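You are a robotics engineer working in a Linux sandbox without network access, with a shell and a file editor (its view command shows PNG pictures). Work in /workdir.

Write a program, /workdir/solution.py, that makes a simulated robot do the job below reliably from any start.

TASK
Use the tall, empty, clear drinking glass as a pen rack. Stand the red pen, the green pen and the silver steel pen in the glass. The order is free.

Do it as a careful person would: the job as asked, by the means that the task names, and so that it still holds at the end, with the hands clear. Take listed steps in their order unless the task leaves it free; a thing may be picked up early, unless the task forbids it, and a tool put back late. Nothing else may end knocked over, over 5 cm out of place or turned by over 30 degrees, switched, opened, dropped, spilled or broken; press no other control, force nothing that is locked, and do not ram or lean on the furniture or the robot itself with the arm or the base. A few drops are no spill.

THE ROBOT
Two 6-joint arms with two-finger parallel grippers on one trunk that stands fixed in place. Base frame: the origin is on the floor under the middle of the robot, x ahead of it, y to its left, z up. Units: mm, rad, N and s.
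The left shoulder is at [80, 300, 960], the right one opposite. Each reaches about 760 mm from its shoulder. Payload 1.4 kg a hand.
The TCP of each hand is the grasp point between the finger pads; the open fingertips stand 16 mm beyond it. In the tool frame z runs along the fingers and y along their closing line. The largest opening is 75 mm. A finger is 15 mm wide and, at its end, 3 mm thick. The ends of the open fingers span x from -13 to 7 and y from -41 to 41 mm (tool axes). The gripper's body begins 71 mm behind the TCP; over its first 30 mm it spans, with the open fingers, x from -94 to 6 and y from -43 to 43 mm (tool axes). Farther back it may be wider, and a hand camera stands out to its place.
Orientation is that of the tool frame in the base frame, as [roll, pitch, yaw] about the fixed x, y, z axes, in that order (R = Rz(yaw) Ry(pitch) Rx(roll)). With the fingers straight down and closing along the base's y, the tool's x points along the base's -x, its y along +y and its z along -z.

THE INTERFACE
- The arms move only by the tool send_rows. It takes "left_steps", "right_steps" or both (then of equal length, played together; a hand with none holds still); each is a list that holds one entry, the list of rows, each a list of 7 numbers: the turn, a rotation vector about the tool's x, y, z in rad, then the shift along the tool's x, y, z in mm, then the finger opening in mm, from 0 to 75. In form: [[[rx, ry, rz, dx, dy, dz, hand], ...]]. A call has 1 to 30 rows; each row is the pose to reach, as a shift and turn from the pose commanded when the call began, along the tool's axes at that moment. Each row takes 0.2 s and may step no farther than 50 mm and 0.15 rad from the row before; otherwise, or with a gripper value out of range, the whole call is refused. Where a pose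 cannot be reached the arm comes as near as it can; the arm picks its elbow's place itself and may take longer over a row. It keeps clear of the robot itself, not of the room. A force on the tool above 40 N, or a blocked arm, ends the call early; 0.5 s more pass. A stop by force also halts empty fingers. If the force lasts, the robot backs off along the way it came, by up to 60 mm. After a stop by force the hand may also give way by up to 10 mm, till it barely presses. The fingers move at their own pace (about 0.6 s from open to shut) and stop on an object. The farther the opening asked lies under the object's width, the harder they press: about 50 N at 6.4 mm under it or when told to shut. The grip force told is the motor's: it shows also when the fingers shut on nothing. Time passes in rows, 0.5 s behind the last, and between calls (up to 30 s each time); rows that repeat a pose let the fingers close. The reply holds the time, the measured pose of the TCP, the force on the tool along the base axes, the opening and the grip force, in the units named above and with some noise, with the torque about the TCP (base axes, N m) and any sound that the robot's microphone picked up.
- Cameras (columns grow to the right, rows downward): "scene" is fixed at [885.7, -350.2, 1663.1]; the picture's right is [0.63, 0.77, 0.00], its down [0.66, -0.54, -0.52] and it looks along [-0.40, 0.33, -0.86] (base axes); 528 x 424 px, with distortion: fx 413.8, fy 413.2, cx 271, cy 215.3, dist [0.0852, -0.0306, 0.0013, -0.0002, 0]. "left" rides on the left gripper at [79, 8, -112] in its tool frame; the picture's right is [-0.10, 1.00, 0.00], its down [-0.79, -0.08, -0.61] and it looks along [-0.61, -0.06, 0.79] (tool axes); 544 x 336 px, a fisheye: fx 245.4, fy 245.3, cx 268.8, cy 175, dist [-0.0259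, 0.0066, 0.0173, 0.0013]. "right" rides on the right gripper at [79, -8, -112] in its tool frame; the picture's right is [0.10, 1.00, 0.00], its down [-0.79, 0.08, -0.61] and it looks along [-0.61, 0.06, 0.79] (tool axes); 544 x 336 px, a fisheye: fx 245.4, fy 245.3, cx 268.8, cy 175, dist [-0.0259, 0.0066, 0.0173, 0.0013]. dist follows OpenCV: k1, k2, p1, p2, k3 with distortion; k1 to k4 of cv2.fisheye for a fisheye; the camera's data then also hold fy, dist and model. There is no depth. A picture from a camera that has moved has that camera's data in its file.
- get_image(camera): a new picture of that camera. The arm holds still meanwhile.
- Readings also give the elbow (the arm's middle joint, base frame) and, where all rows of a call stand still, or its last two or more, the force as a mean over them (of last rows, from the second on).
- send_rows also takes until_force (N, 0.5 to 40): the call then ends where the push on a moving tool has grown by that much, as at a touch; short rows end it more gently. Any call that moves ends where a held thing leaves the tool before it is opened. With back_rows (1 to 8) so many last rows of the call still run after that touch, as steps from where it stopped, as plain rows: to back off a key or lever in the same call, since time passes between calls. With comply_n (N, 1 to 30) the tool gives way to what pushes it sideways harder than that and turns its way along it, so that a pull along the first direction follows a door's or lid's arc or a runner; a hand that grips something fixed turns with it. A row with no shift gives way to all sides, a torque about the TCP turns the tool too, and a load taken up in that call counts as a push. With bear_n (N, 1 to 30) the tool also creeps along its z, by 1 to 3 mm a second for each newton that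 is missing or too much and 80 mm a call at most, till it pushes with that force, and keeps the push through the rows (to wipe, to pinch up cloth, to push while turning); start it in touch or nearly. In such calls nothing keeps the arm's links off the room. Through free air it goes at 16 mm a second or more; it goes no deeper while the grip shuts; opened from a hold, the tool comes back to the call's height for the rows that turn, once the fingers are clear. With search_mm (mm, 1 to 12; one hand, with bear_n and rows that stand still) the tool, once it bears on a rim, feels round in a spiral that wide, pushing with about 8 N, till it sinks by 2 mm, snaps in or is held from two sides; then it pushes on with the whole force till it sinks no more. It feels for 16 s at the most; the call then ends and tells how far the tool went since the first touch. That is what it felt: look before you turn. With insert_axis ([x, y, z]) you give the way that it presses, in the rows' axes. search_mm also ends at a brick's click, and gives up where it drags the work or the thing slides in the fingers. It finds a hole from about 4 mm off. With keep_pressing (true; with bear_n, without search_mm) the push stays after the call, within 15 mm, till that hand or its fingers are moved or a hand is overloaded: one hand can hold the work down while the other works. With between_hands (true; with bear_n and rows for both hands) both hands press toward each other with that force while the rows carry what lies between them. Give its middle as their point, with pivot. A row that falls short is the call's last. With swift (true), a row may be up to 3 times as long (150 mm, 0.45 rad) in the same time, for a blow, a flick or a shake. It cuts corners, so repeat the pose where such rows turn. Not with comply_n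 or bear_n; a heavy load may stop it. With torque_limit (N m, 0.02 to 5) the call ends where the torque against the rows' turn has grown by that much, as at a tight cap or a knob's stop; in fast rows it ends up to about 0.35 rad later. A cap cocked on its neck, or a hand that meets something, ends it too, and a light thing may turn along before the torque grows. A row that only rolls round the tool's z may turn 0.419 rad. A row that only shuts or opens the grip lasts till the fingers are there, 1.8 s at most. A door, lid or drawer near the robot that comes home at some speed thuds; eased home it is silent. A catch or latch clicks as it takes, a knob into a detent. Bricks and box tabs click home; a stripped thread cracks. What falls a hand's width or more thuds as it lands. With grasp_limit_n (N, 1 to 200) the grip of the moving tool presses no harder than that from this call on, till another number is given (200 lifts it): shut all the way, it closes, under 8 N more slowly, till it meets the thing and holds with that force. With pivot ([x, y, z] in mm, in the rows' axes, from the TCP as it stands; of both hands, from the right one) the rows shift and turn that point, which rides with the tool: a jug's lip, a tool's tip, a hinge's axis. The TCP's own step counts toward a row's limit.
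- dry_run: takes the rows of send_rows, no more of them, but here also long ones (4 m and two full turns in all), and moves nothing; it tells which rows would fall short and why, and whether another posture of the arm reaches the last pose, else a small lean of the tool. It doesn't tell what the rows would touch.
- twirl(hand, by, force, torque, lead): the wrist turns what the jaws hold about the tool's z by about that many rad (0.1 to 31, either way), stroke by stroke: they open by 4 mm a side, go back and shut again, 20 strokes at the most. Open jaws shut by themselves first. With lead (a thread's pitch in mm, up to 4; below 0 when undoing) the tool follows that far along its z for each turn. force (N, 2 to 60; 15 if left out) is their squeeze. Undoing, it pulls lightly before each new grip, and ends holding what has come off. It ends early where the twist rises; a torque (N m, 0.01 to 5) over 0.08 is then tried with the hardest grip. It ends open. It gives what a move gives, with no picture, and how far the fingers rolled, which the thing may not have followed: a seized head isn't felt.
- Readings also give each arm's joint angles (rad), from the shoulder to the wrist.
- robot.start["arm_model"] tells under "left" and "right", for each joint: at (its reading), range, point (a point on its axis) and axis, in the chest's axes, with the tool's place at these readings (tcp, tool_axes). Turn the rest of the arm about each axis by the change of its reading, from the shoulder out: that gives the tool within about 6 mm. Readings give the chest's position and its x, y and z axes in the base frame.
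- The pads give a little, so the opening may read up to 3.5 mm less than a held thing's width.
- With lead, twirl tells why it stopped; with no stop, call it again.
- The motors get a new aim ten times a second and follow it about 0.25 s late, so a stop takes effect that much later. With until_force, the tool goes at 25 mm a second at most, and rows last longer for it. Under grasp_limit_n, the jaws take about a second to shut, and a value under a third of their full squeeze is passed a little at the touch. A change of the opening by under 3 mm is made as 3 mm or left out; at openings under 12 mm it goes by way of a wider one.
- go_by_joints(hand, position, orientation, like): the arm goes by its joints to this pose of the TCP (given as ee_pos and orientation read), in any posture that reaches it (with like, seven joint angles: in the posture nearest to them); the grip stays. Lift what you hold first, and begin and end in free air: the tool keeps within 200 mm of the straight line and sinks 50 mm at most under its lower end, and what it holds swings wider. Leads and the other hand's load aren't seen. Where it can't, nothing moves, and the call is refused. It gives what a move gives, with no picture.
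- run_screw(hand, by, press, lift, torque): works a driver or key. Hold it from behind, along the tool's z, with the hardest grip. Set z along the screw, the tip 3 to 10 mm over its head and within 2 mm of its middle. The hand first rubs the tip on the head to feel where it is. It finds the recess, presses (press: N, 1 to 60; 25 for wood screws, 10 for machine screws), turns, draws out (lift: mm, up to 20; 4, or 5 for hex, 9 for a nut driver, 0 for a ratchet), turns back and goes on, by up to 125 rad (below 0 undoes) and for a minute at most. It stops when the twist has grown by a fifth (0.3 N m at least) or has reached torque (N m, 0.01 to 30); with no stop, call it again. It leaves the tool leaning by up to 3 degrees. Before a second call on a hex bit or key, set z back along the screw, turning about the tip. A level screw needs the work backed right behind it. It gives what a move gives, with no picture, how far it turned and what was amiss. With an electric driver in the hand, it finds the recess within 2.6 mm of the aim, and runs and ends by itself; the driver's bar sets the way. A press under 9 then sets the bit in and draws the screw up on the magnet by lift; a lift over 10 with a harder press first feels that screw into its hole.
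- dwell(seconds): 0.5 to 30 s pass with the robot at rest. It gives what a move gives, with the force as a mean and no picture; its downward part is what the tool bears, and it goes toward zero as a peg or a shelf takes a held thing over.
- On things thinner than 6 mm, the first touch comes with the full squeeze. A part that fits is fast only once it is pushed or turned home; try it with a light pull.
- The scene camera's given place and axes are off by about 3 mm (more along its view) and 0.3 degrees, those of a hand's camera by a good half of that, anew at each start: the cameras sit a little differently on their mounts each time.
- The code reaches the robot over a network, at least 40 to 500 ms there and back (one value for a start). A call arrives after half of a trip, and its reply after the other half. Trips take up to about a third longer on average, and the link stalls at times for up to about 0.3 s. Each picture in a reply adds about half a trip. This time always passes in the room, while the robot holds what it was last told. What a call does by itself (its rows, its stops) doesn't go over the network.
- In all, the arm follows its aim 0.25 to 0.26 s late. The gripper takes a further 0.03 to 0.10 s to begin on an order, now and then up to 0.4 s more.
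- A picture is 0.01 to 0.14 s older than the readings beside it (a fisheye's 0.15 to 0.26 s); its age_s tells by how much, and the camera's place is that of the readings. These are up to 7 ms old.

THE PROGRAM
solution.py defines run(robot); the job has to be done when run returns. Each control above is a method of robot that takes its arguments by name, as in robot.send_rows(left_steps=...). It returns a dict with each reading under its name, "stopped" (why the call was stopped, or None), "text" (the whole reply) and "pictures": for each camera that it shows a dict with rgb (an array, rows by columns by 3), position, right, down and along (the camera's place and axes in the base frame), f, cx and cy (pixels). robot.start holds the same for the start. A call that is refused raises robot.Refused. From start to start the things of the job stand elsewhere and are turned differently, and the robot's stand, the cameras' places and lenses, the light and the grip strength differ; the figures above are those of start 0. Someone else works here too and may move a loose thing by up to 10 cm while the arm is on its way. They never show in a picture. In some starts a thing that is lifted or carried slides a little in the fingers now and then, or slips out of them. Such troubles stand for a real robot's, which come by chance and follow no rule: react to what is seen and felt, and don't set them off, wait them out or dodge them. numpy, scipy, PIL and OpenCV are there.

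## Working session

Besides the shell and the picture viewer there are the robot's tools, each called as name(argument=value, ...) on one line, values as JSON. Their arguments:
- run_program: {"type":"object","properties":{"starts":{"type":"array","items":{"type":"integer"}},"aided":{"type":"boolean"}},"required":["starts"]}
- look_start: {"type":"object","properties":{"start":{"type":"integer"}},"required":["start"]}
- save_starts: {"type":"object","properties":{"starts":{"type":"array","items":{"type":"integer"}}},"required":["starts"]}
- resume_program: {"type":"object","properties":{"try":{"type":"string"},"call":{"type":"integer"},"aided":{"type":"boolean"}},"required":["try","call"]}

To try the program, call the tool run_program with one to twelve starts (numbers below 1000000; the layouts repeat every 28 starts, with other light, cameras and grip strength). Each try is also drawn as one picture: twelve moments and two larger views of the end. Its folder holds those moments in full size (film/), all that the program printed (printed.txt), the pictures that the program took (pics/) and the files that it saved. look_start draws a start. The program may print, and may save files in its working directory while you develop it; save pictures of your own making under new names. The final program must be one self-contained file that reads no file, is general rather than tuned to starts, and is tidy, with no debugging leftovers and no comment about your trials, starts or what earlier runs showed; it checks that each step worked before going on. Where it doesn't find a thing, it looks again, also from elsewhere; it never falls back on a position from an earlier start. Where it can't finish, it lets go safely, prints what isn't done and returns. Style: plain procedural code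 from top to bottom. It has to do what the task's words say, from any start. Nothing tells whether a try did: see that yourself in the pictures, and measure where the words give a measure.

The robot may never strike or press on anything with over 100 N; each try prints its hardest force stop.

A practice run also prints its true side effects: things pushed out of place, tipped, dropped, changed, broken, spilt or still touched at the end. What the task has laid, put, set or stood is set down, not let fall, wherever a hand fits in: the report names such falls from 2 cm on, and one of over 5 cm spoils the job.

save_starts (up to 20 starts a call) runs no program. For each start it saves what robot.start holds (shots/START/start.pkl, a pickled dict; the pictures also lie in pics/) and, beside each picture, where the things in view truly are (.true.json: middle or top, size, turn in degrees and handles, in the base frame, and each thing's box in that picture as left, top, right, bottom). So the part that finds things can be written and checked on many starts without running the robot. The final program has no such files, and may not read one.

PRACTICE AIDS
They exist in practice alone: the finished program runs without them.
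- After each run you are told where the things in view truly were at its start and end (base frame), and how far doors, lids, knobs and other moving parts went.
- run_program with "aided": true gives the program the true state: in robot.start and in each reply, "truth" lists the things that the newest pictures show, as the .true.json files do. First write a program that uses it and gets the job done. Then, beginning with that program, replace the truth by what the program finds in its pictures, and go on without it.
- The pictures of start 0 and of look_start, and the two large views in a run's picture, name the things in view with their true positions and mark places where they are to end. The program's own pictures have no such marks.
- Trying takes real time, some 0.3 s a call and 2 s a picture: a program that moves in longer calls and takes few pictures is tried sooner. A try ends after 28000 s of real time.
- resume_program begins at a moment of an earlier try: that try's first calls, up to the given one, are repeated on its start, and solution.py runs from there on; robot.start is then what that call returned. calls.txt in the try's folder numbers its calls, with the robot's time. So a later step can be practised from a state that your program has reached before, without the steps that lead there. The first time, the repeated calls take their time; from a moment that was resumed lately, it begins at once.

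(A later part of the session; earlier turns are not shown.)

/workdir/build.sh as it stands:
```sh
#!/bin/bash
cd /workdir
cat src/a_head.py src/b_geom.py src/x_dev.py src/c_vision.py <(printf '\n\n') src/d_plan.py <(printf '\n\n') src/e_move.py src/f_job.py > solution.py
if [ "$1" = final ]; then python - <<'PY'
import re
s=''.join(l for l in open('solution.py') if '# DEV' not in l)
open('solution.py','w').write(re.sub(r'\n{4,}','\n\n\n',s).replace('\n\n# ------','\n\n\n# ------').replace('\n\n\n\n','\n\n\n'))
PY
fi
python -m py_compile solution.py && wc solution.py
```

```bash
cd /workdir && ./build.sh final && grep -c DEV solution.py; awk 'length>120' solution.py | wc -l; wc -l solution.py; cat solution.py | sed -n 1,420p
```

```text
 1337  8998 67598 solution.py
0
0
1337 solution.py
"""Stand the red, the green and the steel pen in the drinking glass.

A pen is pinched near one end, swung upright, led into the glass under the eyes of the scene camera
and of the other hand, lowered to the glass's floor and let go. A pen that lies out of reach of that
grasp is first laid down nearer to the robot. Units are mm and rad, in the base frame unless noted.
"""
import cv2
import numpy as np
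from scipy.spatial.transform import Rotation

DEG = np.pi / 180
UP = np.array([0.0, 0.0, 1.0])

# The things on the table. The short pen comes first, while the rim is still free for the fingers.
TABLE = 780.0
PEN_LENGTH = {"steel": 124.0, "red": 142.0, "green": 142.0}
PEN_RADIUS = 5.0
RIM, RIM_RADIUS = TABLE + 115, 38.0
FLOOR, FOOT_RADIUS = TABLE + 9, 31.0
CAP, CAP_RADIUS, BOTTLE_RADIUS = TABLE + 216, 16.0, 33.0
NOWHERE = np.array([3000.0, 3000.0])

# Where to search, and the least scores that count as a find.
WORK_CENTRE, WORK_REACH = np.array([590.0, 30.0]), np.array([280.0, 440.0])
LOOKOUTS = [("left", 270, 140, -0.2), ("right", 270, -140, 0.2), ("right", 400, -370, 0.6), ("left", 400, 350, -0.6)]
PEN_MATCH, TRACE_MATCH, HELD_MATCH, STANDING_MATCH, GLASS_MATCH, BOTTLE_MATCH = 0.34, 0.6, 0.33, 0.6, 0.38, 0.08
FINE = 1.25  # grid step for upright pens

# The arms. Their joints are swing, shoulder, elbow, wrist pitch, wrist yaw and roll.
SIDE = {"left": 1.0, "right": -1.0}
OTHER = {"left": "right", "right": "left"}
BASE = {"left": np.array([60.0, 300.0, 960.0]), "right": np.array([60.0, -300.0, 960.0])}
SHOULDER, UPPER_ARM, FOREARM, FOREARM_BEND, WRIST_LINK = 20.0, 264.0, 252.2, 0.2402, 74.0
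WRIST_TO_TCP = np.array([44.0, 0.0, 166.3])
JOINT_LOW = np.array([-1.6, -1.4, 0.24, -1.536, -1.536, -2.059])
JOINT_HIGH = np.array([1.6, 2.059, 3.0, 1.536, 1.536, 2.059])
SIDEWAYS_LIMIT = 590.0

# The hand, in tool axes: its camera, balls (x, y, z, r) that cover it, and corners of its parts.
HAND_CAMERA = np.array([79.0, 0.0, -112.0])
HAND_BALLS = np.array(
    [(x, side * y, z, r) for side in (-1, 1) for x, y, z, r in
     [(-8, 18, -20, 14), (-32, 18, -38, 15), (-3, 30, -55, 10), (-45, 30, -58, 12),
      (-84, 30, -62, 10), (-4, 33, -88, 12), (-84, 33, -88, 12)]]
    + [(-44, 0, -120, 33), (-44, 0, -166, 36), (40, 0, -120, 10), (87, 0, -122, 24)], float)
FINGER = np.array([(7, 0, 16), (7, 3, 16), (-13, 0, 16), (6, 20, -37), (6, 25, -64), (6, 0, -64),
                   (-94, 0, -58), (-94, 25, -58)], float)
FINGER_UNDERSIDE = np.array([(7, side * y, z) for side in (-1, 1) for z in range(-60, 17, 4)
                             for y in (5, 18 - 0.3 * z)])
PALM = np.array([(x, y, z) for x in (-94, 6) for y in (-60, 0, 60) for z in (-58, -150)], float)

# Finger openings, the range that they read when they hold a pen, and how far from its end a pen is held.
WIDE, OPEN, AJAR, SHUT = 75.0, 40.0, 21.0, 0.0
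PINCHED = (4.0, 14.5)
END_GRIP = {"steel": 21.0, "red": 26.0, "green": 26.0}


class Setback(Exception):
    """A step did not work, and the job has to be looked at afresh."""


# ---------------------------------------------------------------- geometry

def turn(axis, angle):
    """Rotation matrices about the x, y or z axis (0, 1, 2)."""
    angle = np.asarray(angle, float)
    i, j = (axis + 1) % 3, (axis + 2) % 3
    rot = np.zeros(angle.shape + (3, 3))
    rot[..., axis, axis] = 1
    rot[..., i, i] = rot[..., j, j] = np.cos(angle)
    rot[..., j, i] = np.sin(angle)
    rot[..., i, j] = -np.sin(angle)
    return rot


def heading(yaw):
    return np.stack([np.cos(yaw), np.sin(yaw)], -1)


def at_height(xy, z):
    xy = np.asarray(xy, float)
    return np.concatenate([xy, np.broadcast_to(z, xy.shape[:-1])[..., None]], -1)


def norm(v):
    return np.linalg.norm(v, axis=-1)


def unit(v):
    return v / (norm(v)[..., None] + 1e-9)


def combinations(*values):
    return [g.ravel() for g in np.meshgrid(*values, indexing="ij")]


def gap_to_segment(points, a, b):
    share = np.clip((points - a) @ (b - a) / ((b - a) @ (b - a)), 0, 1)
    return norm(points - a - share[..., None] * (b - a))


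def circle(xy, radius, z):
    return at_height(xy + radius * heading(np.arange(0, 360, 15) * DEG), z)


def pose_in(read, hand):
    return np.array(read[hand + "_ee_pos"]), Rotation.from_euler("xyz", read[hand + "_orientation"]).as_matrix()


def forward(hand, q):
    """The tool's pose at these joint angles, and points on the links behind it."""
    swing, shoulder, elbow, pitch, yaw, roll = np.moveaxis(q, -1, 0)
    plane = turn(2, swing)
    elbow_at = BASE[hand] + SHOULDER * plane[..., 0] + UPPER_ARM * (plane @ turn(1, shoulder))[..., 2]
    pitch_at = elbow_at + FOREARM * (plane @ turn(1, shoulder + elbow - FOREARM_BEND))[..., 2]
    link = plane @ turn(1, shoulder + elbow + pitch)
    wrist = pitch_at + WRIST_LINK * link[..., 2]
    rot = link @ turn(0, yaw) @ turn(2, roll)
    links = [wrist - 62 * link[..., 0]] + [pitch_at + s * (elbow_at - pitch_at) for s in (0, 0.3, 0.6, 1)]
    return wrist + rot @ WRIST_TO_TCP, rot, np.stack(links, -2)


def inverse(hand, pos, rot):
    """Joint angles for a tool pose, and about how many mm it lies inside the arm's reach."""
    wrist = pos - rot @ WRIST_TO_TCP - BASE[hand]
    swing = np.arctan2(wrist[..., 1], wrist[..., 0])
    local = turn(2, -swing) @ rot
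    slope = np.arctan2(local[..., 0, 2], local[..., 2, 2]) % (2 * np.pi)
    yaw = -np.arcsin(np.clip(local[..., 1, 2], -1, 1))
    roll = np.arctan2(local[..., 1, 0], local[..., 1, 1])
    out = norm(wrist[..., :2]) - SHOULDER - WRIST_LINK * np.sin(slope)
    up = wrist[..., 2] - WRIST_LINK * np.cos(slope)
    span = np.hypot(out, up)
    bend = np.arccos(np.clip((span**2 - UPPER_ARM**2 - FOREARM**2) / (2 * UPPER_ARM * FOREARM), -1, 0.94))
    shoulder = np.arctan2(out, up) - np.arctan2(FOREARM * np.sin(bend), UPPER_ARM + FOREARM * np.cos(bend))
    elbow = bend + FOREARM_BEND
    q = np.stack([swing, shoulder, elbow, slope - shoulder - elbow, yaw, roll], -1)
    joint_room = 150 * np.minimum(q - JOINT_LOW, JOINT_HIGH - q).min(-1)
    return q, np.minimum(joint_room, UPPER_ARM + FOREARM - span)


def arm_balls(hand, q, extra=np.zeros((0, 4))):
    """Centres and radii of balls that cover the arm, with extra ones given in tool axes."""
    pos, rot, links = forward(hand, q)
    balls = np.vstack([HAND_BALLS, extra])
    centres = pos[..., None, :] + balls[:, :3] @ np.swapaxes(rot, -1, -2)
    return np.concatenate([centres, links], -2), np.r_[balls[:, 3], 42, 48, 38, 38, 48]


def clearance(centres, radii, posts):
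    """Least gap from the balls to the table, the room's sides and upright posts (xy, radius, top)."""
    gap = np.minimum(centres[..., 2] - TABLE, SIDEWAYS_LIMIT - abs(centres[..., 1]))
    for xy, radius, top in posts:
        beside, above = norm(centres[..., :2] - xy) - radius, centres[..., 2] - top
        outside = np.hypot(np.maximum(beside, 0), np.maximum(above, 0))
        gap = np.minimum(gap, outside + np.minimum(np.maximum(beside, above), 0))
    return (gap - radii).min(-1)


def gap_between(centres, radii, other_centres, other_radii):
    """Least gap from each set of balls to one other set."""
    return ((norm(centres[..., None, :] - other_centres) - other_radii).min(-1) - radii).min(-1)


def sight_gap(viewpoint, point, centres, radii):
    """By how much the line of sight from a point to a viewpoint misses each set of balls."""
    sight, offsets = unit(viewpoint - point)[..., None, :], centres - point[..., None, :]
    along = np.maximum((offsets * sight).sum(-1, keepdims=True), 0)
    return (norm(offsets - along * sight) - radii).min(-1)


def posts_of(world, with_glass=True):
    """The bottle and the glass, with the pens that stick out of it, as upright posts."""
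    posts = [(world["bottle"], BOTTLE_RADIUS, CAP - 40), (world["bottle"], CAP_RADIUS + 3, CAP)]
    if with_glass:
        wider, higher = (5, 30) if world["standing"] else (2, 0)
        posts.append((world["glass"], RIM_RADIUS + wider, RIM + higher))
    return posts


def pen_ends(name, pen):
    half = heading(pen["yaw"]) * PEN_LENGTH[name] / 2
    return pen["xy"] - half, pen["xy"] + half


def on_held_pen(lean, distance):
    """A point so far along a pinched pen, in tool axes. The fingertips took it leaning, in touch with the table."""
    depth = 16 - (PEN_RADIUS - 9 * abs(np.sin(lean))) / np.cos(lean)
    return np.stack(np.broadcast_arrays(distance * np.cos(lean), 0.0, depth + distance * np.sin(lean)), -1)


def held_balls(grasp):
    """Balls over the fingertips and over the pen that they hold, in tool axes."""
    tips = np.array([(0, -15, 8, 9), (0, 15, 8, 9)], float)
    if grasp is None:
        return tips
    points = on_held_pen(grasp["lean"], grasp["ahead"] - np.linspace(0, PEN_LENGTH[grasp["name"]], 10))
    return np.vstack([tips, np.c_[points, np.full(len(points), PEN_RADIUS)]])


# ---------------------------------------------------------------- pictures

def camera_axes(cam):
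    return np.array([cam["right"], cam["down"], cam["along"]], float)


def project(cam, points):
    """Pixel positions of points in the base frame."""
    x, y, z = np.moveaxis((points - cam["position"]) @ camera_axes(cam).T, -1, 0)
    k = cam["dist"]
    if cam["model"] == "fisheye":
        off_axis = np.hypot(x, y) + 1e-9
        angle = np.arctan2(off_axis, z)
        scale = angle * np.polyval([k[3], k[2], k[1], k[0], 1], angle**2) / off_axis
        u, v = x * scale, y * scale
    else:
        x, y = x / np.maximum(z, 1), y / np.maximum(z, 1)
        r2 = np.minimum(x * x + y * y, 1.2)
        scale = np.polyval([k[4], k[1], k[0], 1], r2)
        u = x * scale + 2 * k[2] * x * y + k[3] * (r2 + 2 * x * x)
        v = y * scale + 2 * k[3] * x * y + k[2] * (r2 + 2 * y * y)
    return np.clip(np.stack([cam["cx"] + cam["f"] * u, cam["cy"] + cam["fy"] * v], -1), -2000, 2000)


def turned_camera(cam, rotation_vector):
    right, down, along = Rotation.from_rotvec(rotation_vector).apply(camera_axes(cam))
    return {**cam, "right": right, "down": down, "along": along}


def shifted_camera(cam, shift):
    return {**cam, "position": cam["position"] + shift}


def blot(cam, mask, points, grow=0):
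    """Clear the mask over the outline of these points."""
    outline = cv2.convexHull(project(cam, points).round().astype(np.int32))
    cv2.fillConvexPoly(mask, outline, 0)
    cv2.polylines(mask, [outline], True, 0, 2 * grow + 1)


def masked(cam, posts=(), pens=(), shade=8):
    """The picture with upright posts and lying pens masked out, and so much of the shade beside those pens."""
    clear = cam["clear"].copy()
    for xy, radius, top in posts:
        if xy is not NOWHERE:
            blot(cam, clear, np.vstack([circle(xy, radius + 2, TABLE), circle(xy, radius + 2, top)]))
    for name, pen in pens:
        blot(cam, clear, np.vstack([circle(end, 10 + shade, TABLE + PEN_RADIUS) for end in pen_ends(name, pen)]))
    return {**cam, "clear": clear}


def inside_edge(cam, xy, yaw):
    """The picture with what lies beyond a table's edge through xy masked out; yaw points onto the table."""
    outline = np.array([(2, -900, 0), (2, 900, 0), (900, 900, 0), (900, -900, 0), (2, -900, 0)]) @ turn(2, yaw).T
    border = at_height(xy, TABLE) + np.vstack([np.linspace(a, b, 90) for a, b in zip(outline, outline[1:])])
    top = cv2.fillPoly(np.zeros_like(cam["clear"]), [project(cam, border).round().astype(np.int32)], 1)
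    return {**cam, "clear": cam["clear"] * top}


def log_colours(rgb):
    return np.log(rgb.astype(np.float32) + 12)


def with_colours(cam, rgb):
    return {**cam, "rgb": rgb, "colours": cv2.GaussianBlur(log_colours(rgb), (0, 0), 0.6)}


def without_pen(cam, name, pen):
    """The picture as it would be without a pen that lies there."""
    hole = 1 - masked({**cam, "clear": np.ones_like(cam["clear"])}, pens=[(name, pen)], shade=0)["clear"]
    return with_colours(cam, cv2.inpaint(cam["rgb"], cv2.dilate(hole, np.ones((5, 5))), 3, cv2.INPAINT_TELEA))


def prepare(cam, camera, read):
    """Add to a picture its log colours and a mask of where the robot does not hide the room."""
    rows, columns = np.indices(cam["rgb"].shape[:2])
    clear = np.ones(rows.shape, np.uint8)
    if cam["model"] == "fisheye":
        clear[np.hypot(columns - cam["cx"], rows - cam["cy"]) > 1.05 * cam["f"]] = 0
    for hand in SIDE:
        pos, rot = pose_in(read, hand)
        parts = [pos + (FINGER + [0, read[hand + "_opening"] / 2, 0]) * [1, side, 1] @ rot.T for side in (-1, 1)]
        parts.append(pos + PALM @ rot.T)
        if hand != camera:
            balls = zip(*arm_balls(hand, inverse(hand, pos, rot)[0], held_balls(None)))
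            parts += [centre + circle(0, radius + 6, 0) @ camera_axes(cam) for centre, radius in balls]
        for part in parts:
            if hand == camera or ((part - cam["position"]) @ cam["along"]).min() > 20:
                blot(cam, clear, part, grow=4)
    return with_colours({**cam, "clear": clear}, cam["rgb"])


def sample(cam, picture, points):
    """A picture's values at a grid of points in the base frame."""
    pixels = project(cam, points).astype(np.float32)
    return cv2.remap(picture, pixels[..., 0], pixels[..., 1], cv2.INTER_LINEAR)


def plane_grid(centre, along, across, reach, step):
    """Points on a plane, with columns along one direction and rows across it."""
    a, b = (np.arange(-(r // step), r // step + 1) * step for r in np.broadcast_to(reach, 2))
    return centre + a[None, :, None] * along + b[:, None, None] * across


def level_grid(xy, z, reach, step, yaw=0.0):
    return plane_grid(at_height(xy, z), *turn(2, yaw).T[:2], reach, step)


def facing_axes(cam, point, direction):
    """Two axes square to the line of sight to a point, the first as near to the direction as can be."""
    sight = unit(point - cam["position"])
    across = unit(np.cross(sight, direction))
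    return np.cross(across, sight), across


def shifted(picture, columns, rows):
    """The picture's values so many columns and rows farther on."""
    move = np.float32([[1, 0, -columns], [0, 1, -rows]])
    return cv2.warpAffine(picture, move, picture.shape[1::-1], borderMode=cv2.BORDER_REPLICATE)


def peak(scores, places):
    best = np.unravel_index(np.argmax(scores), scores.shape)
    return places[best], float(scores[best])


# ---------------------------------------------------------------- finding the table, the bottle and the glass

def find_edge(cam, centre, yaw, reach, step=2.0):
    """A point on the table's edge, the last long straight line on the way toward yaw, and that line's strength."""
    grid = level_grid(centre, TABLE, reach, step, yaw)
    grey = sample(cam, cam["colours"], grid).mean(-1)
    clear = cv2.erode(sample(cam, cam["clear"], grid), np.ones((5, 5), np.uint8)) > 0
    slope = np.sort(np.where(clear, abs(shifted(grey, 1, 0) - shifted(grey, -1, 0)), np.inf), 0)
    length = clear.sum(0)
    strength = np.where(length > 40, slope[length // 3, np.arange(len(length))], 0)
    lines = np.flatnonzero((strength > max(0.04, 0.3 * strength.max())) & (strength > np.roll(strength, 1)))
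    return (grid[:, lines[-1], :2].mean(0), strength.max()) if len(lines) else (np.full(2, np.nan), 0.0)


def find_corner(cam):
    """The x of the table's near edge and the y of its right edge, each NaN if it is not seen."""
    near, _ = find_edge(cam, WORK_CENTRE + [-160, 60], 0.0, (130, 270))
    right, _ = find_edge(cam, WORK_CENTRE + [50, -300], np.pi / 2, (150, 190))
    return np.array([near[0], right[1]])


def table_only(cam, edges, reach, sway):
    """A close picture with the table's edges, which can pass for a pen, masked out, and those edges as it shows them.

    Each edge is a point and the yaw that leads onto the table. It is sought within reach and sway of that.
    """
    shown = []
    for xy, yaw in edges:
        centre = cam["position"][:2] + heading(yaw) * ((xy - cam["position"][:2]) @ heading(yaw))
        yaws = yaw + np.arange(-sway, sway + 1e-6, 0.5 * DEG)
        lines = [(*find_edge(cam, centre, turned, (reach, 260), 1.5), turned) for turned in yaws]
        xy, strength, turned = max(lines, key=lambda line: line[1])
        shown.append((xy, turned) if strength > 0.1 else (centre - reach * heading(yaw), yaw))
    for edge in shown:
        cam = inside_edge(cam, *edge)
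    return cam, shown


def outline_scores(cam, feet):
    """How well the picture's lines follow the rim, the foot and the two sides of a glass standing at each point."""
    rows, columns = np.gradient(cam["colours"].mean(-1))
    power, cosine, sine = (cv2.GaussianBlur(v, (0, 0), 0.9) for v in
                           (columns**2 + rows**2, rows**2 - columns**2, -2 * rows * columns))
    noise = 2 * np.median(power[cam["clear"] > 0]) + 2e-5
    lines = np.stack([cosine, sine], -1) * (cam["clear"] / (power + noise))[..., None]

    toward = cam["position"] - feet
    facing = np.arctan2(toward[:, 1], toward[:, 0])[:, None]
    height, flare = RIM - TABLE, RIM_RADIUS - FOOT_RADIUS
    graze = np.arccos(np.minimum((FOOT_RADIUS + flare / height * toward[:, 2]) / norm(toward[:, :2]), 1))[:, None]
    around, upward = np.linspace(-np.pi, np.pi, 40), np.linspace(0.1, 0.85, 10)
    curves = [at_height((RIM_RADIUS - 1) * heading(facing + around), height),
              at_height(FOOT_RADIUS * heading(facing + around[12:28]), 2)]
    curves += [at_height((FOOT_RADIUS + flare * upward)[:, None] * heading(facing + side * graze), height * upward)
               for side in (-1, 1)]
    scores = []
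    for curve in curves:
        points = feet[:, None] + curve
        course = np.gradient(project(cam, points), axis=1)
        doubled = heading(2 * np.arctan2(course[..., 1], course[..., 0]))
        scores.append((sample(cam, lines, points) * doubled).sum(-1).mean(1))
    return np.array(scores)


def find_bottle(cam):
    """The bottle's place, from its round yellow cap and its upright sides, and how well that matched."""
    grid = level_grid(WORK_CENTRE + [100, 0], CAP - 8, (250, WORK_REACH[1]), 2.0)
    colours = sample(cam, cam["colours"], grid) - np.median(cam["colours"][cam["clear"] > 0], 0)
    yellow = np.clip((colours[..., :2].min(-1) - colours[..., 2] - 0.1) / 0.2, 0, 1) * sample(cam, cam["clear"], grid)
    radius = norm(np.indices((35, 35)).T - 17) * 2.0
    disc, surround = radius < CAP_RADIUS + 2, abs(radius - CAP_RADIUS - 14) < 4
    cap = cv2.filter2D(yellow, -1, disc / disc.sum() - 0.6 * surround / surround.sum()).ravel()
    likely = np.argsort(-cap)[:1500]
    places = grid.reshape(-1, 3)[likely, :2]
    sides = outline_scores(cam, at_height(places, TABLE))[2:].mean(0)
    return peak(cap[likely] * (0.5 + 0.5 * sides), places)


def find_glass(cam, xy, reach, bottle):
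    """The glass's place within reach of xy, from its bright rim and its outline, and how well that matched."""
    step = 1.5
    grid = level_grid(xy, RIM, np.add(reach, RIM_RADIUS + 8), step)
    grey = sample(cam, cam["colours"], grid).mean(-1)
    clear = cv2.erode(sample(cam, cam["clear"], grid), np.ones((7, 7), np.uint8))
    ring = np.zeros_like(grey)
    for way in heading(np.arange(24) * np.pi / 24) / step:
        inner, outer = shifted(grey, *way * -4), shifted(grey, *way * 4)
        ridge = np.tanh((grey - (inner + outer) / 2 - 0.3 * abs(inner - outer)) / 0.04) * clear
        for side in (-1, 1):
            ring += shifted(np.maximum(ridge, -0.3), *way * side * (RIM_RADIUS - 1)) / 48
    allowed = (abs(grid[..., :2] - xy) <= reach).all(-1) & (norm(grid[..., :2] - bottle) > 58)
    likely = np.argsort(-ring[allowed])[:8000]
    places = grid[allowed][likely, :2]
    outline = [0.4, 0.1, 0.1, 0.1] @ outline_scores(cam, at_height(places, TABLE))
```

run_program(starts=[1000,1001,1002,1003,1004,1005,1006,1007,1008,1009,1010,1011], aided=false)

```text
start 1000: the program ran to its end; ended at 561 s after 402 calls; force stops 0; side effects: none; picture: runs/023_start1000/film.png
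truly, at the start (base frame, mm): pen middle [566.0, 14.0, 785.0], turned 15.0 degrees; drinking glass middle [710.0, 32.0, 838.0], turned -61.0 degrees; pen middle [695.0, -224.0, 785.0], turned -145.0 degrees; steel pen middle [589.0, -80.0, 785.0], turned 177.0 degrees; foil pouch middle [780.0, 280.0, 782.0], turned -95.0 degrees; water bottle middle [770.0, 150.0, 886.0], turned -90.0 degrees; foil pouch middle [780.0, 390.0, 782.0], turned -86.0 degrees; lid middle [770.0, 150.0, 990.0], turned -90.0 degrees; sponge middle [775.0, 515.0, 796.0]
truly, at the end (base frame, mm): pen middle [724.0, 15.0, 858.0], turned 128.0 degrees; drinking glass middle [709.0, 32.0, 838.0], turned -60.0 degrees; pen middle [692.0, 28.0, 857.0], turned 3.0 degrees; steel pen middle [695.0, 42.0, 849.0], turned -166.0 degrees
truly, parts that move: sealer arm turns from 0 (shut) to 24 (open) degrees: -0 at the start, -0 to -0 on the way, -0 at the end; top bench pedestal drawer slides from 0 (shut) to 455 (open) mm: 0 at the start, 0 to 0 on the way, 0 at the end; cleaner start button slides from 0 (shut) to 2 (open) mm: -0 at the start, -0 to -0 on the way, -0 at the end
Once more: the steel pen is held up in the glass
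The steel pen stands in the glass.
The red pen stands in the glass.
The green pen stands in the glass.

start 1001: the program ran to its end; ended at 561 s after 332 calls; force stops 0; side effects: none; picture: runs/023_start1001/film.png
truly, at the start (base frame, mm): pen middle [569.0, 335.0, 785.0], turned 175.0 degrees; drinking glass middle [775.0, 114.0, 838.0], turned 12.0 degrees; pen middle [587.0, -73.0, 785.0], turned 20.0 degrees; steel pen middle [560.0, 172.0, 785.0], turned -29.0 degrees; water bottle middle [770.0, 250.0, 886.0], turned -90.0 degrees; lid middle [770.0, 250.0, 990.0], turned -90.0 degrees; foil pouch middle [780.0, 380.0, 782.0], turned -95.0 degrees; foil pouch middle [780.0, 490.0, 782.0], turned -86.0 degrees
truly, at the end (base frame, mm): pen middle [762.0, 133.0, 858.0], turned 167.0 degrees; drinking glass middle [775.0, 115.0, 838.0], turned 13.0 degrees; pen middle [768.0, 119.0, 853.0], turned -167.0 degrees; steel pen middle [774.0, 108.0, 846.0], turned -49.0 degrees
truly, parts that move: sealer arm turns from 0 (shut) to 24 (open) degrees: -0 at the start, -0 to -0 on the way, -0 at the end; top bench pedestal drawer slides from 0 (shut) to 455 (open) mm: 0 at the start, 0 to 0 on the way, 0 at the end
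Starting afresh: the steel pen is not under the hand
The steel pen stands in the glass.
The red pen stands in the glass.
The green pen stands in the glass.

start 1002: the program ran to its end; ended at 275 s after 195 calls; force stops 0; side effects: none; picture: runs/023_start1002/film.png
truly, at the start (base frame, mm): pen middle [386.0, 121.0, 785.0], turned 113.0 degrees; drinking glass middle [672.0, -37.0, 838.0], turned -137.0 degrees; pen middle [475.0, -231.0, 785.0], turned -10.0 degrees; steel pen middle [407.0, -135.0, 785.0], turned -59.0 degrees; foil pouch middle [680.0, 280.0, 782.0], turned -95.0 degrees; water bottle middle [670.0, 150.0, 886.0], turned -90.0 degrees; foil pouch middle [680.0, 390.0, 782.0], turned -86.0 degrees; lid middle [670.0, 150.0, 990.0], turned -90.0 degrees; sponge middle [675.0, 515.0, 796.0]; beaker middle [820.0, 430.0, 841.0], turned -90.0 degrees
truly, at the end (base frame, mm): pen middle [684.0, -57.0, 859.0], turned 119.0 degrees; drinking glass middle [671.0, -37.0, 838.0], turned -138.0 degrees; pen middle [670.0, -18.0, 858.0], turned 90.0 degrees; steel pen middle [673.0, -46.0, 844.0], turned 27.0 degrees
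truly, parts that move: sealer arm turns from 0 (shut) to 24 (open) degrees: -0 at the start, -0 to -0 on the way, -0 at the end
The steel pen stands in the glass.
The red pen stands in the glass.
The green pen stands in the glass.

start 1003: the program ran to its end; ended at 602 s after 339 calls; force stops 0; side effects: none; picture: runs/023_start1003/film.png
truly, at the start (base frame, mm): pen middle [484.0, 289.0, 785.0], turned 153.0 degrees; drinking glass middle [706.0, -42.0, 838.0], turned -72.0 degrees; pen middle [508.0, -115.0, 785.0], turned 156.0 degrees; steel pen middle [450.0, -7.0, 785.0], turned 73.0 degrees; water bottle middle [670.0, 200.0, 886.0], turned -90.0 degrees; foil pouch middle [680.0, 330.0, 782.0], turned -95.0 degrees; lid middle [670.0, 200.0, 990.0], turned -90.0 degrees; foil pouch middle [680.0, 440.0, 782.0], turned -86.0 degrees; sponge middle [675.0, 565.0, 796.0]
truly, at the end (base frame, mm): pen middle [698.0, -58.0, 857.0], turned 43.0 degrees; drinking glass middle [705.0, -42.0, 838.0], turned -71.0 degrees; pen middle [716.0, -56.0, 856.0], turned -87.0 degrees; steel pen middle [692.0, -29.0, 850.0], turned 122.0 degrees
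truly, parts that move: sealer arm turns from 0 (shut) to 24 (open) degrees: -0 at the start, -0 to -0 on the way, -0 at the end
Starting afresh: the steel pen lies too far from where it was seen
Once more: the green pen is held up in the glass
The steel pen stands in the glass.
The red pen stands in the glass.
The green pen stands in the glass.

start 1004: the program ran to its end; ended at 396 s after 262 calls; force stops 0; side effects: none; picture: runs/023_start1004/film.png
truly, at the start (base frame, mm): pen middle [497.0, 275.0, 785.0], turned -8.0 degrees; drinking glass middle [561.0, 143.0, 838.0], turned 176.0 degrees; pen middle [525.0, -145.0, 785.0], turned 139.0 degrees; steel pen middle [376.0, 162.0, 785.0], turned 105.0 degrees; water bottle middle [670.0, 250.0, 886.0], turned -90.0 degrees; lid middle [670.0, 250.0, 990.0], turned -90.0 degrees; foil pouch middle [680.0, 380.0, 782.0], turned -95.0 degrees; foil pouch middle [680.0, 490.0, 782.0], turned -86.0 degrees; sponge middle [675.0, 615.0, 796.0]
truly, at the end (base frame, mm): pen middle [540.0, 143.0, 858.0], turned 8.0 degrees; drinking glass middle [561.0, 143.0, 838.0], turned 174.0 degrees; pen middle [552.0, 127.0, 857.0], turned -130.0 degrees; steel pen middle [567.0, 146.0, 844.0], turned 144.0 degrees
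truly, parts that move: sealer arm turns from 0 (shut) to 24 (open) degrees: -0 at the start, -0 to -0 on the way, -0 at the end
Starting afresh: the steel pen is not under the hand
The steel pen stands in the glass.
The red pen stands in the glass.
The green pen stands in the glass.

start 1005: the program ran to its end; ended at 531 s after 299 calls; force stops 0; side effects: none; picture: runs/023_start1005/film.png
truly, at the start (base frame, mm): pen middle [579.0, 195.0, 785.0], turned -65.0 degrees; drinking glass middle [624.0, 63.0, 838.0], turned -99.0 degrees; pen middle [651.0, -118.0, 785.0], turned 148.0 degrees; steel pen middle [454.0, 91.0, 785.0], turned 116.0 degrees; water bottle middle [720.0, 200.0, 886.0], turned -90.0 degrees; foil pouch middle [730.0, 330.0, 782.0], turned -95.0 degrees; lid middle [720.0, 200.0, 990.0], turned -90.0 degrees; foil pouch middle [730.0, 440.0, 782.0], turned -86.0 degrees; sponge middle [725.0, 565.0, 796.0]
truly, at the end (base frame, mm): pen middle [623.0, 78.0, 853.0], turned -20.0 degrees; drinking glass middle [623.0, 62.0, 838.0], turned -100.0 degrees; pen middle [618.0, 42.0, 858.0], turned -87.0 degrees; steel pen middle [626.0, 63.0, 844.0], turned 151.0 degrees
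truly, parts that move: sealer arm turns from 0 (shut) to 24 (open) degrees: -0 at the start, -0 to -0 on the way, -0 at the end
Starting afresh: the steel pen is not under the hand
Starting afresh: the pen has slipped out of the left hand
The steel pen stands in the glass.
The red pen stands in the glass.
The green pen stands in the glass.

start 1006: the program ran to its end; ended at 485 s after 282 calls; force stops 0; side effects: none; picture: runs/023_start1006/film.png
truly, at the start (base frame, mm): pen middle [494.0, 148.0, 785.0], turned -119.0 degrees; drinking glass middle [715.0, -20.0, 838.0], turned 50.0 degrees; pen middle [550.0, -210.0, 785.0], turned 55.0 degrees; steel pen middle [458.0, -22.0, 785.0], turned 26.0 degrees; foil pouch middle [730.0, 280.0, 782.0], turned -95.0 degrees; water bottle middle [720.0, 150.0, 886.0], turned -90.0 degrees; foil pouch middle [730.0, 390.0, 782.0], turned -86.0 degrees; lid middle [720.0, 150.0, 990.0], turned -90.0 degrees; sponge middle [725.0, 515.0, 796.0]
truly, at the end (base frame, mm): pen middle [702.0, -6.0, 857.0], turned 138.0 degrees; drinking glass middle [714.0, -19.0, 838.0], turned 51.0 degrees; pen middle [714.0, -44.0, 858.0], turned -138.0 degrees; steel pen middle [711.0, -24.0, 844.0], turned -7.0 degrees
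truly, parts that move: sealer arm turns from 0 (shut) to 24 (open) degrees: -0 at the start, -0 to -0 on the way, -0 at the end
Starting afresh: the steel pen lies too far from where it was seen
The steel pen stands in the glass.
The red pen stands in the glass.
The green pen stands in the glass.

start 1007: the program ran to its end; ended at 427 s after 301 calls; force stops 0; side effects: none; picture: runs/023_start1007/film.png
truly, at the start (base frame, mm): pen middle [613.0, 194.0, 785.0], turned 140.0 degrees; drinking glass middle [702.0, 37.0, 838.0], turned -140.0 degrees; pen middle [609.0, -266.0, 785.0], turned 17.0 degrees; steel pen middle [474.0, 40.0, 785.0], turned 66.0 degrees; foil pouch middle [730.0, 280.0, 782.0], turned -95.0 degrees; water bottle middle [720.0, 150.0, 886.0], turned -90.0 degrees; foil pouch middle [730.0, 390.0, 782.0], turned -86.0 degrees; lid middle [720.0, 150.0, 990.0], turned -90.0 degrees; sponge middle [725.0, 515.0, 796.0]
truly, at the end (base frame, mm): pen middle [686.0, 49.0, 857.0], turned 152.0 degrees; drinking glass middle [701.0, 36.0, 838.0], turned -140.0 degrees; pen middle [680.0, 31.0, 858.0], turned -178.0 degrees; steel pen middle [704.0, 47.0, 846.0], turned 132.0 degrees
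truly, parts that move: sealer arm turns from 0 (shut) to 24 (open) degrees: -0 at the start, -0 to -0 on the way, -0 at the end; top bench pedestal drawer slides from 0 (shut) to 455 (open) mm: 0 at the start, 0 to 0 on the way, 0 at the end
The steel pen stands in the glass.
The red pen stands in the glass.
The green pen stands in the glass.

start 1008: the program ran to its end; ended at 493 s after 329 calls; force stops 0; side effects: none; picture: runs/023_start1008/film.png
truly, at the start (base frame, mm): pen middle [527.0, 192.0, 785.0], turned -155.0 degrees; drinking glass middle [778.0, -168.0, 838.0], turned -108.0 degrees; pen middle [643.0, -191.0, 785.0], turned 86.0 degrees; steel pen middle [537.0, 32.0, 785.0], turned 17.0 degrees; foil pouch middle [780.0, 280.0, 782.0], turned -95.0 degrees; water bottle middle [770.0, 150.0, 886.0], turned -90.0 degrees; foil pouch middle [780.0, 390.0, 782.0], turned -86.0 degrees; lid middle [770.0, 150.0, 990.0], turned -90.0 degrees; sponge middle [775.0, 515.0, 796.0]
truly, at the end (base frame, mm): pen middle [766.0, -177.0, 856.0], turned 60.0 degrees; drinking glass middle [778.0, -168.0, 838.0], turned -107.0 degrees; pen middle [777.0, -166.0, 853.0], turned -35.0 degrees; steel pen middle [772.0, -162.0, 844.0], turned 26.0 degrees
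truly, parts that move: top bench pedestal drawer slides from 0 (shut) to 455 (open) mm: 0 at the start, 0 to 0 on the way, 0 at the end
The steel pen stands in the glass.
The red pen stands in the glass.
The green pen stands in the glass.

start 1009: the program ran to its end; ended at 517 s after 334 calls; force stops 0; side effects: none; picture: runs/023_start1009/film.png
truly, at the start (base frame, mm): pen middle [491.0, 247.0, 785.0], turned -158.0 degrees; drinking glass middle [702.0, 122.0, 838.0], turned 25.0 degrees; pen middle [581.0, -13.0, 785.0], turned -162.0 degrees; steel pen middle [467.0, 145.0, 785.0], turned -57.0 degrees; water bottle middle [720.0, 250.0, 886.0], turned -90.0 degrees; lid middle [720.0, 250.0, 990.0], turned -90.0 degrees; foil pouch middle [730.0, 380.0, 782.0], turned -95.0 degrees; foil pouch middle [730.0, 490.0, 782.0], turned -86.0 degrees
truly, at the end (base frame, mm): pen middle [708.0, 137.0, 856.0], turned -105.0 degrees; drinking glass middle [702.0, 122.0, 838.0], turned 25.0 degrees; pen middle [682.0, 112.0, 859.0], turned -163.0 degrees; steel pen middle [724.0, 123.0, 851.0], turned 4.0 degrees
truly, parts that move: top bench pedestal drawer slides from 0 (shut) to 455 (open) mm: 0 at the start, 0 to 0 on the way, 0 at the end; sealer arm turns from 0 (shut) to 24 (open) degrees: -0 at the start, -0 to -0 on the way, -0 at the end
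Starting afresh: the fingers do not get astride the steel pen
The steel pen stands in the glass.
The red pen stands in the glass.
The green pen stands in the glass.

start 1010: the program ran to its end; ended at 499 s after 289 calls; force stops 0; side effects: none; picture: runs/023_start1010/film.png
truly, at the start (base frame, mm): pen middle [367.0, 69.0, 785.0], turned 93.0 degrees; drinking glass middle [591.0, 42.0, 838.0], turned 91.0 degrees; pen middle [574.0, -183.0, 785.0], turned 67.0 degrees; steel pen middle [416.0, -130.0, 785.0], turned 82.0 degrees; water bottle middle [670.0, 200.0, 886.0], turned -90.0 degrees; foil pouch middle [680.0, 330.0, 782.0], turned -95.0 degrees; lid middle [670.0, 200.0, 990.0], turned -90.0 degrees; foil pouch middle [680.0, 440.0, 782.0], turned -86.0 degrees; sponge middle [675.0, 565.0, 796.0]
truly, at the end (base frame, mm): pen middle [580.0, 27.0, 858.0], turned 52.0 degrees; drinking glass middle [590.0, 43.0, 838.0], turned 92.0 degrees; pen middle [584.0, 51.0, 852.0], turned 6.0 degrees; steel pen middle [573.0, 48.0, 847.0], turned -132.0 degrees
truly, parts that move: sealer arm turns from 0 (shut) to 24 (open) degrees: -0 at the start, -0 to -0 on the way, -0 at the end
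Starting afresh: the green pen lies too far from where it was seen
The steel pen stands in the glass.
The red pen stands in the glass.
The green pen stands in the glass.

start 1011: the program ran to its end; ended at 580 s after 357 calls; force stops 0; side effects: none; picture: runs/023_start1011/film.png
truly, at the start (base frame, mm): pen middle [642.0, 87.0, 785.0], turned 178.0 degrees; drinking glass middle [605.0, -7.0, 838.0], turned 37.0 degrees; pen middle [551.0, -197.0, 785.0], turned 83.0 degrees; steel pen middle [432.0, -39.0, 785.0], turned 65.0 degrees; water bottle middle [720.0, 200.0, 886.0], turned -90.0 degrees; foil pouch middle [730.0, 330.0, 782.0], turned -95.0 degrees; lid middle [720.0, 200.0, 990.0], turned -90.0 degrees; foil pouch middle [730.0, 440.0, 782.0], turned -86.0 degrees; sponge middle [725.0, 565.0, 796.0]
truly, at the end (base frame, mm): pen middle [586.0, -1.0, 857.0], turned 2.0 degrees; drinking glass middle [605.0, -7.0, 838.0], turned 36.0 degrees; pen middle [592.0, -22.0, 858.0], turned -138.0 degrees; steel pen middle [609.0, 10.0, 848.0], turned 104.0 degrees
truly, parts that move: sealer arm turns from 0 (shut) to 24 (open) degrees: -0 at the start, -0 to -0 on the way, -0 at the end
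Once more: the pen has slipped out of the right hand
Starting afresh: the pen has slipped out of the right hand
Starting afresh: the green pen lies too far from where it was seen
The steel pen stands in the glass.
The red pen stands in the glass.
The green pen stands in the glass.
```

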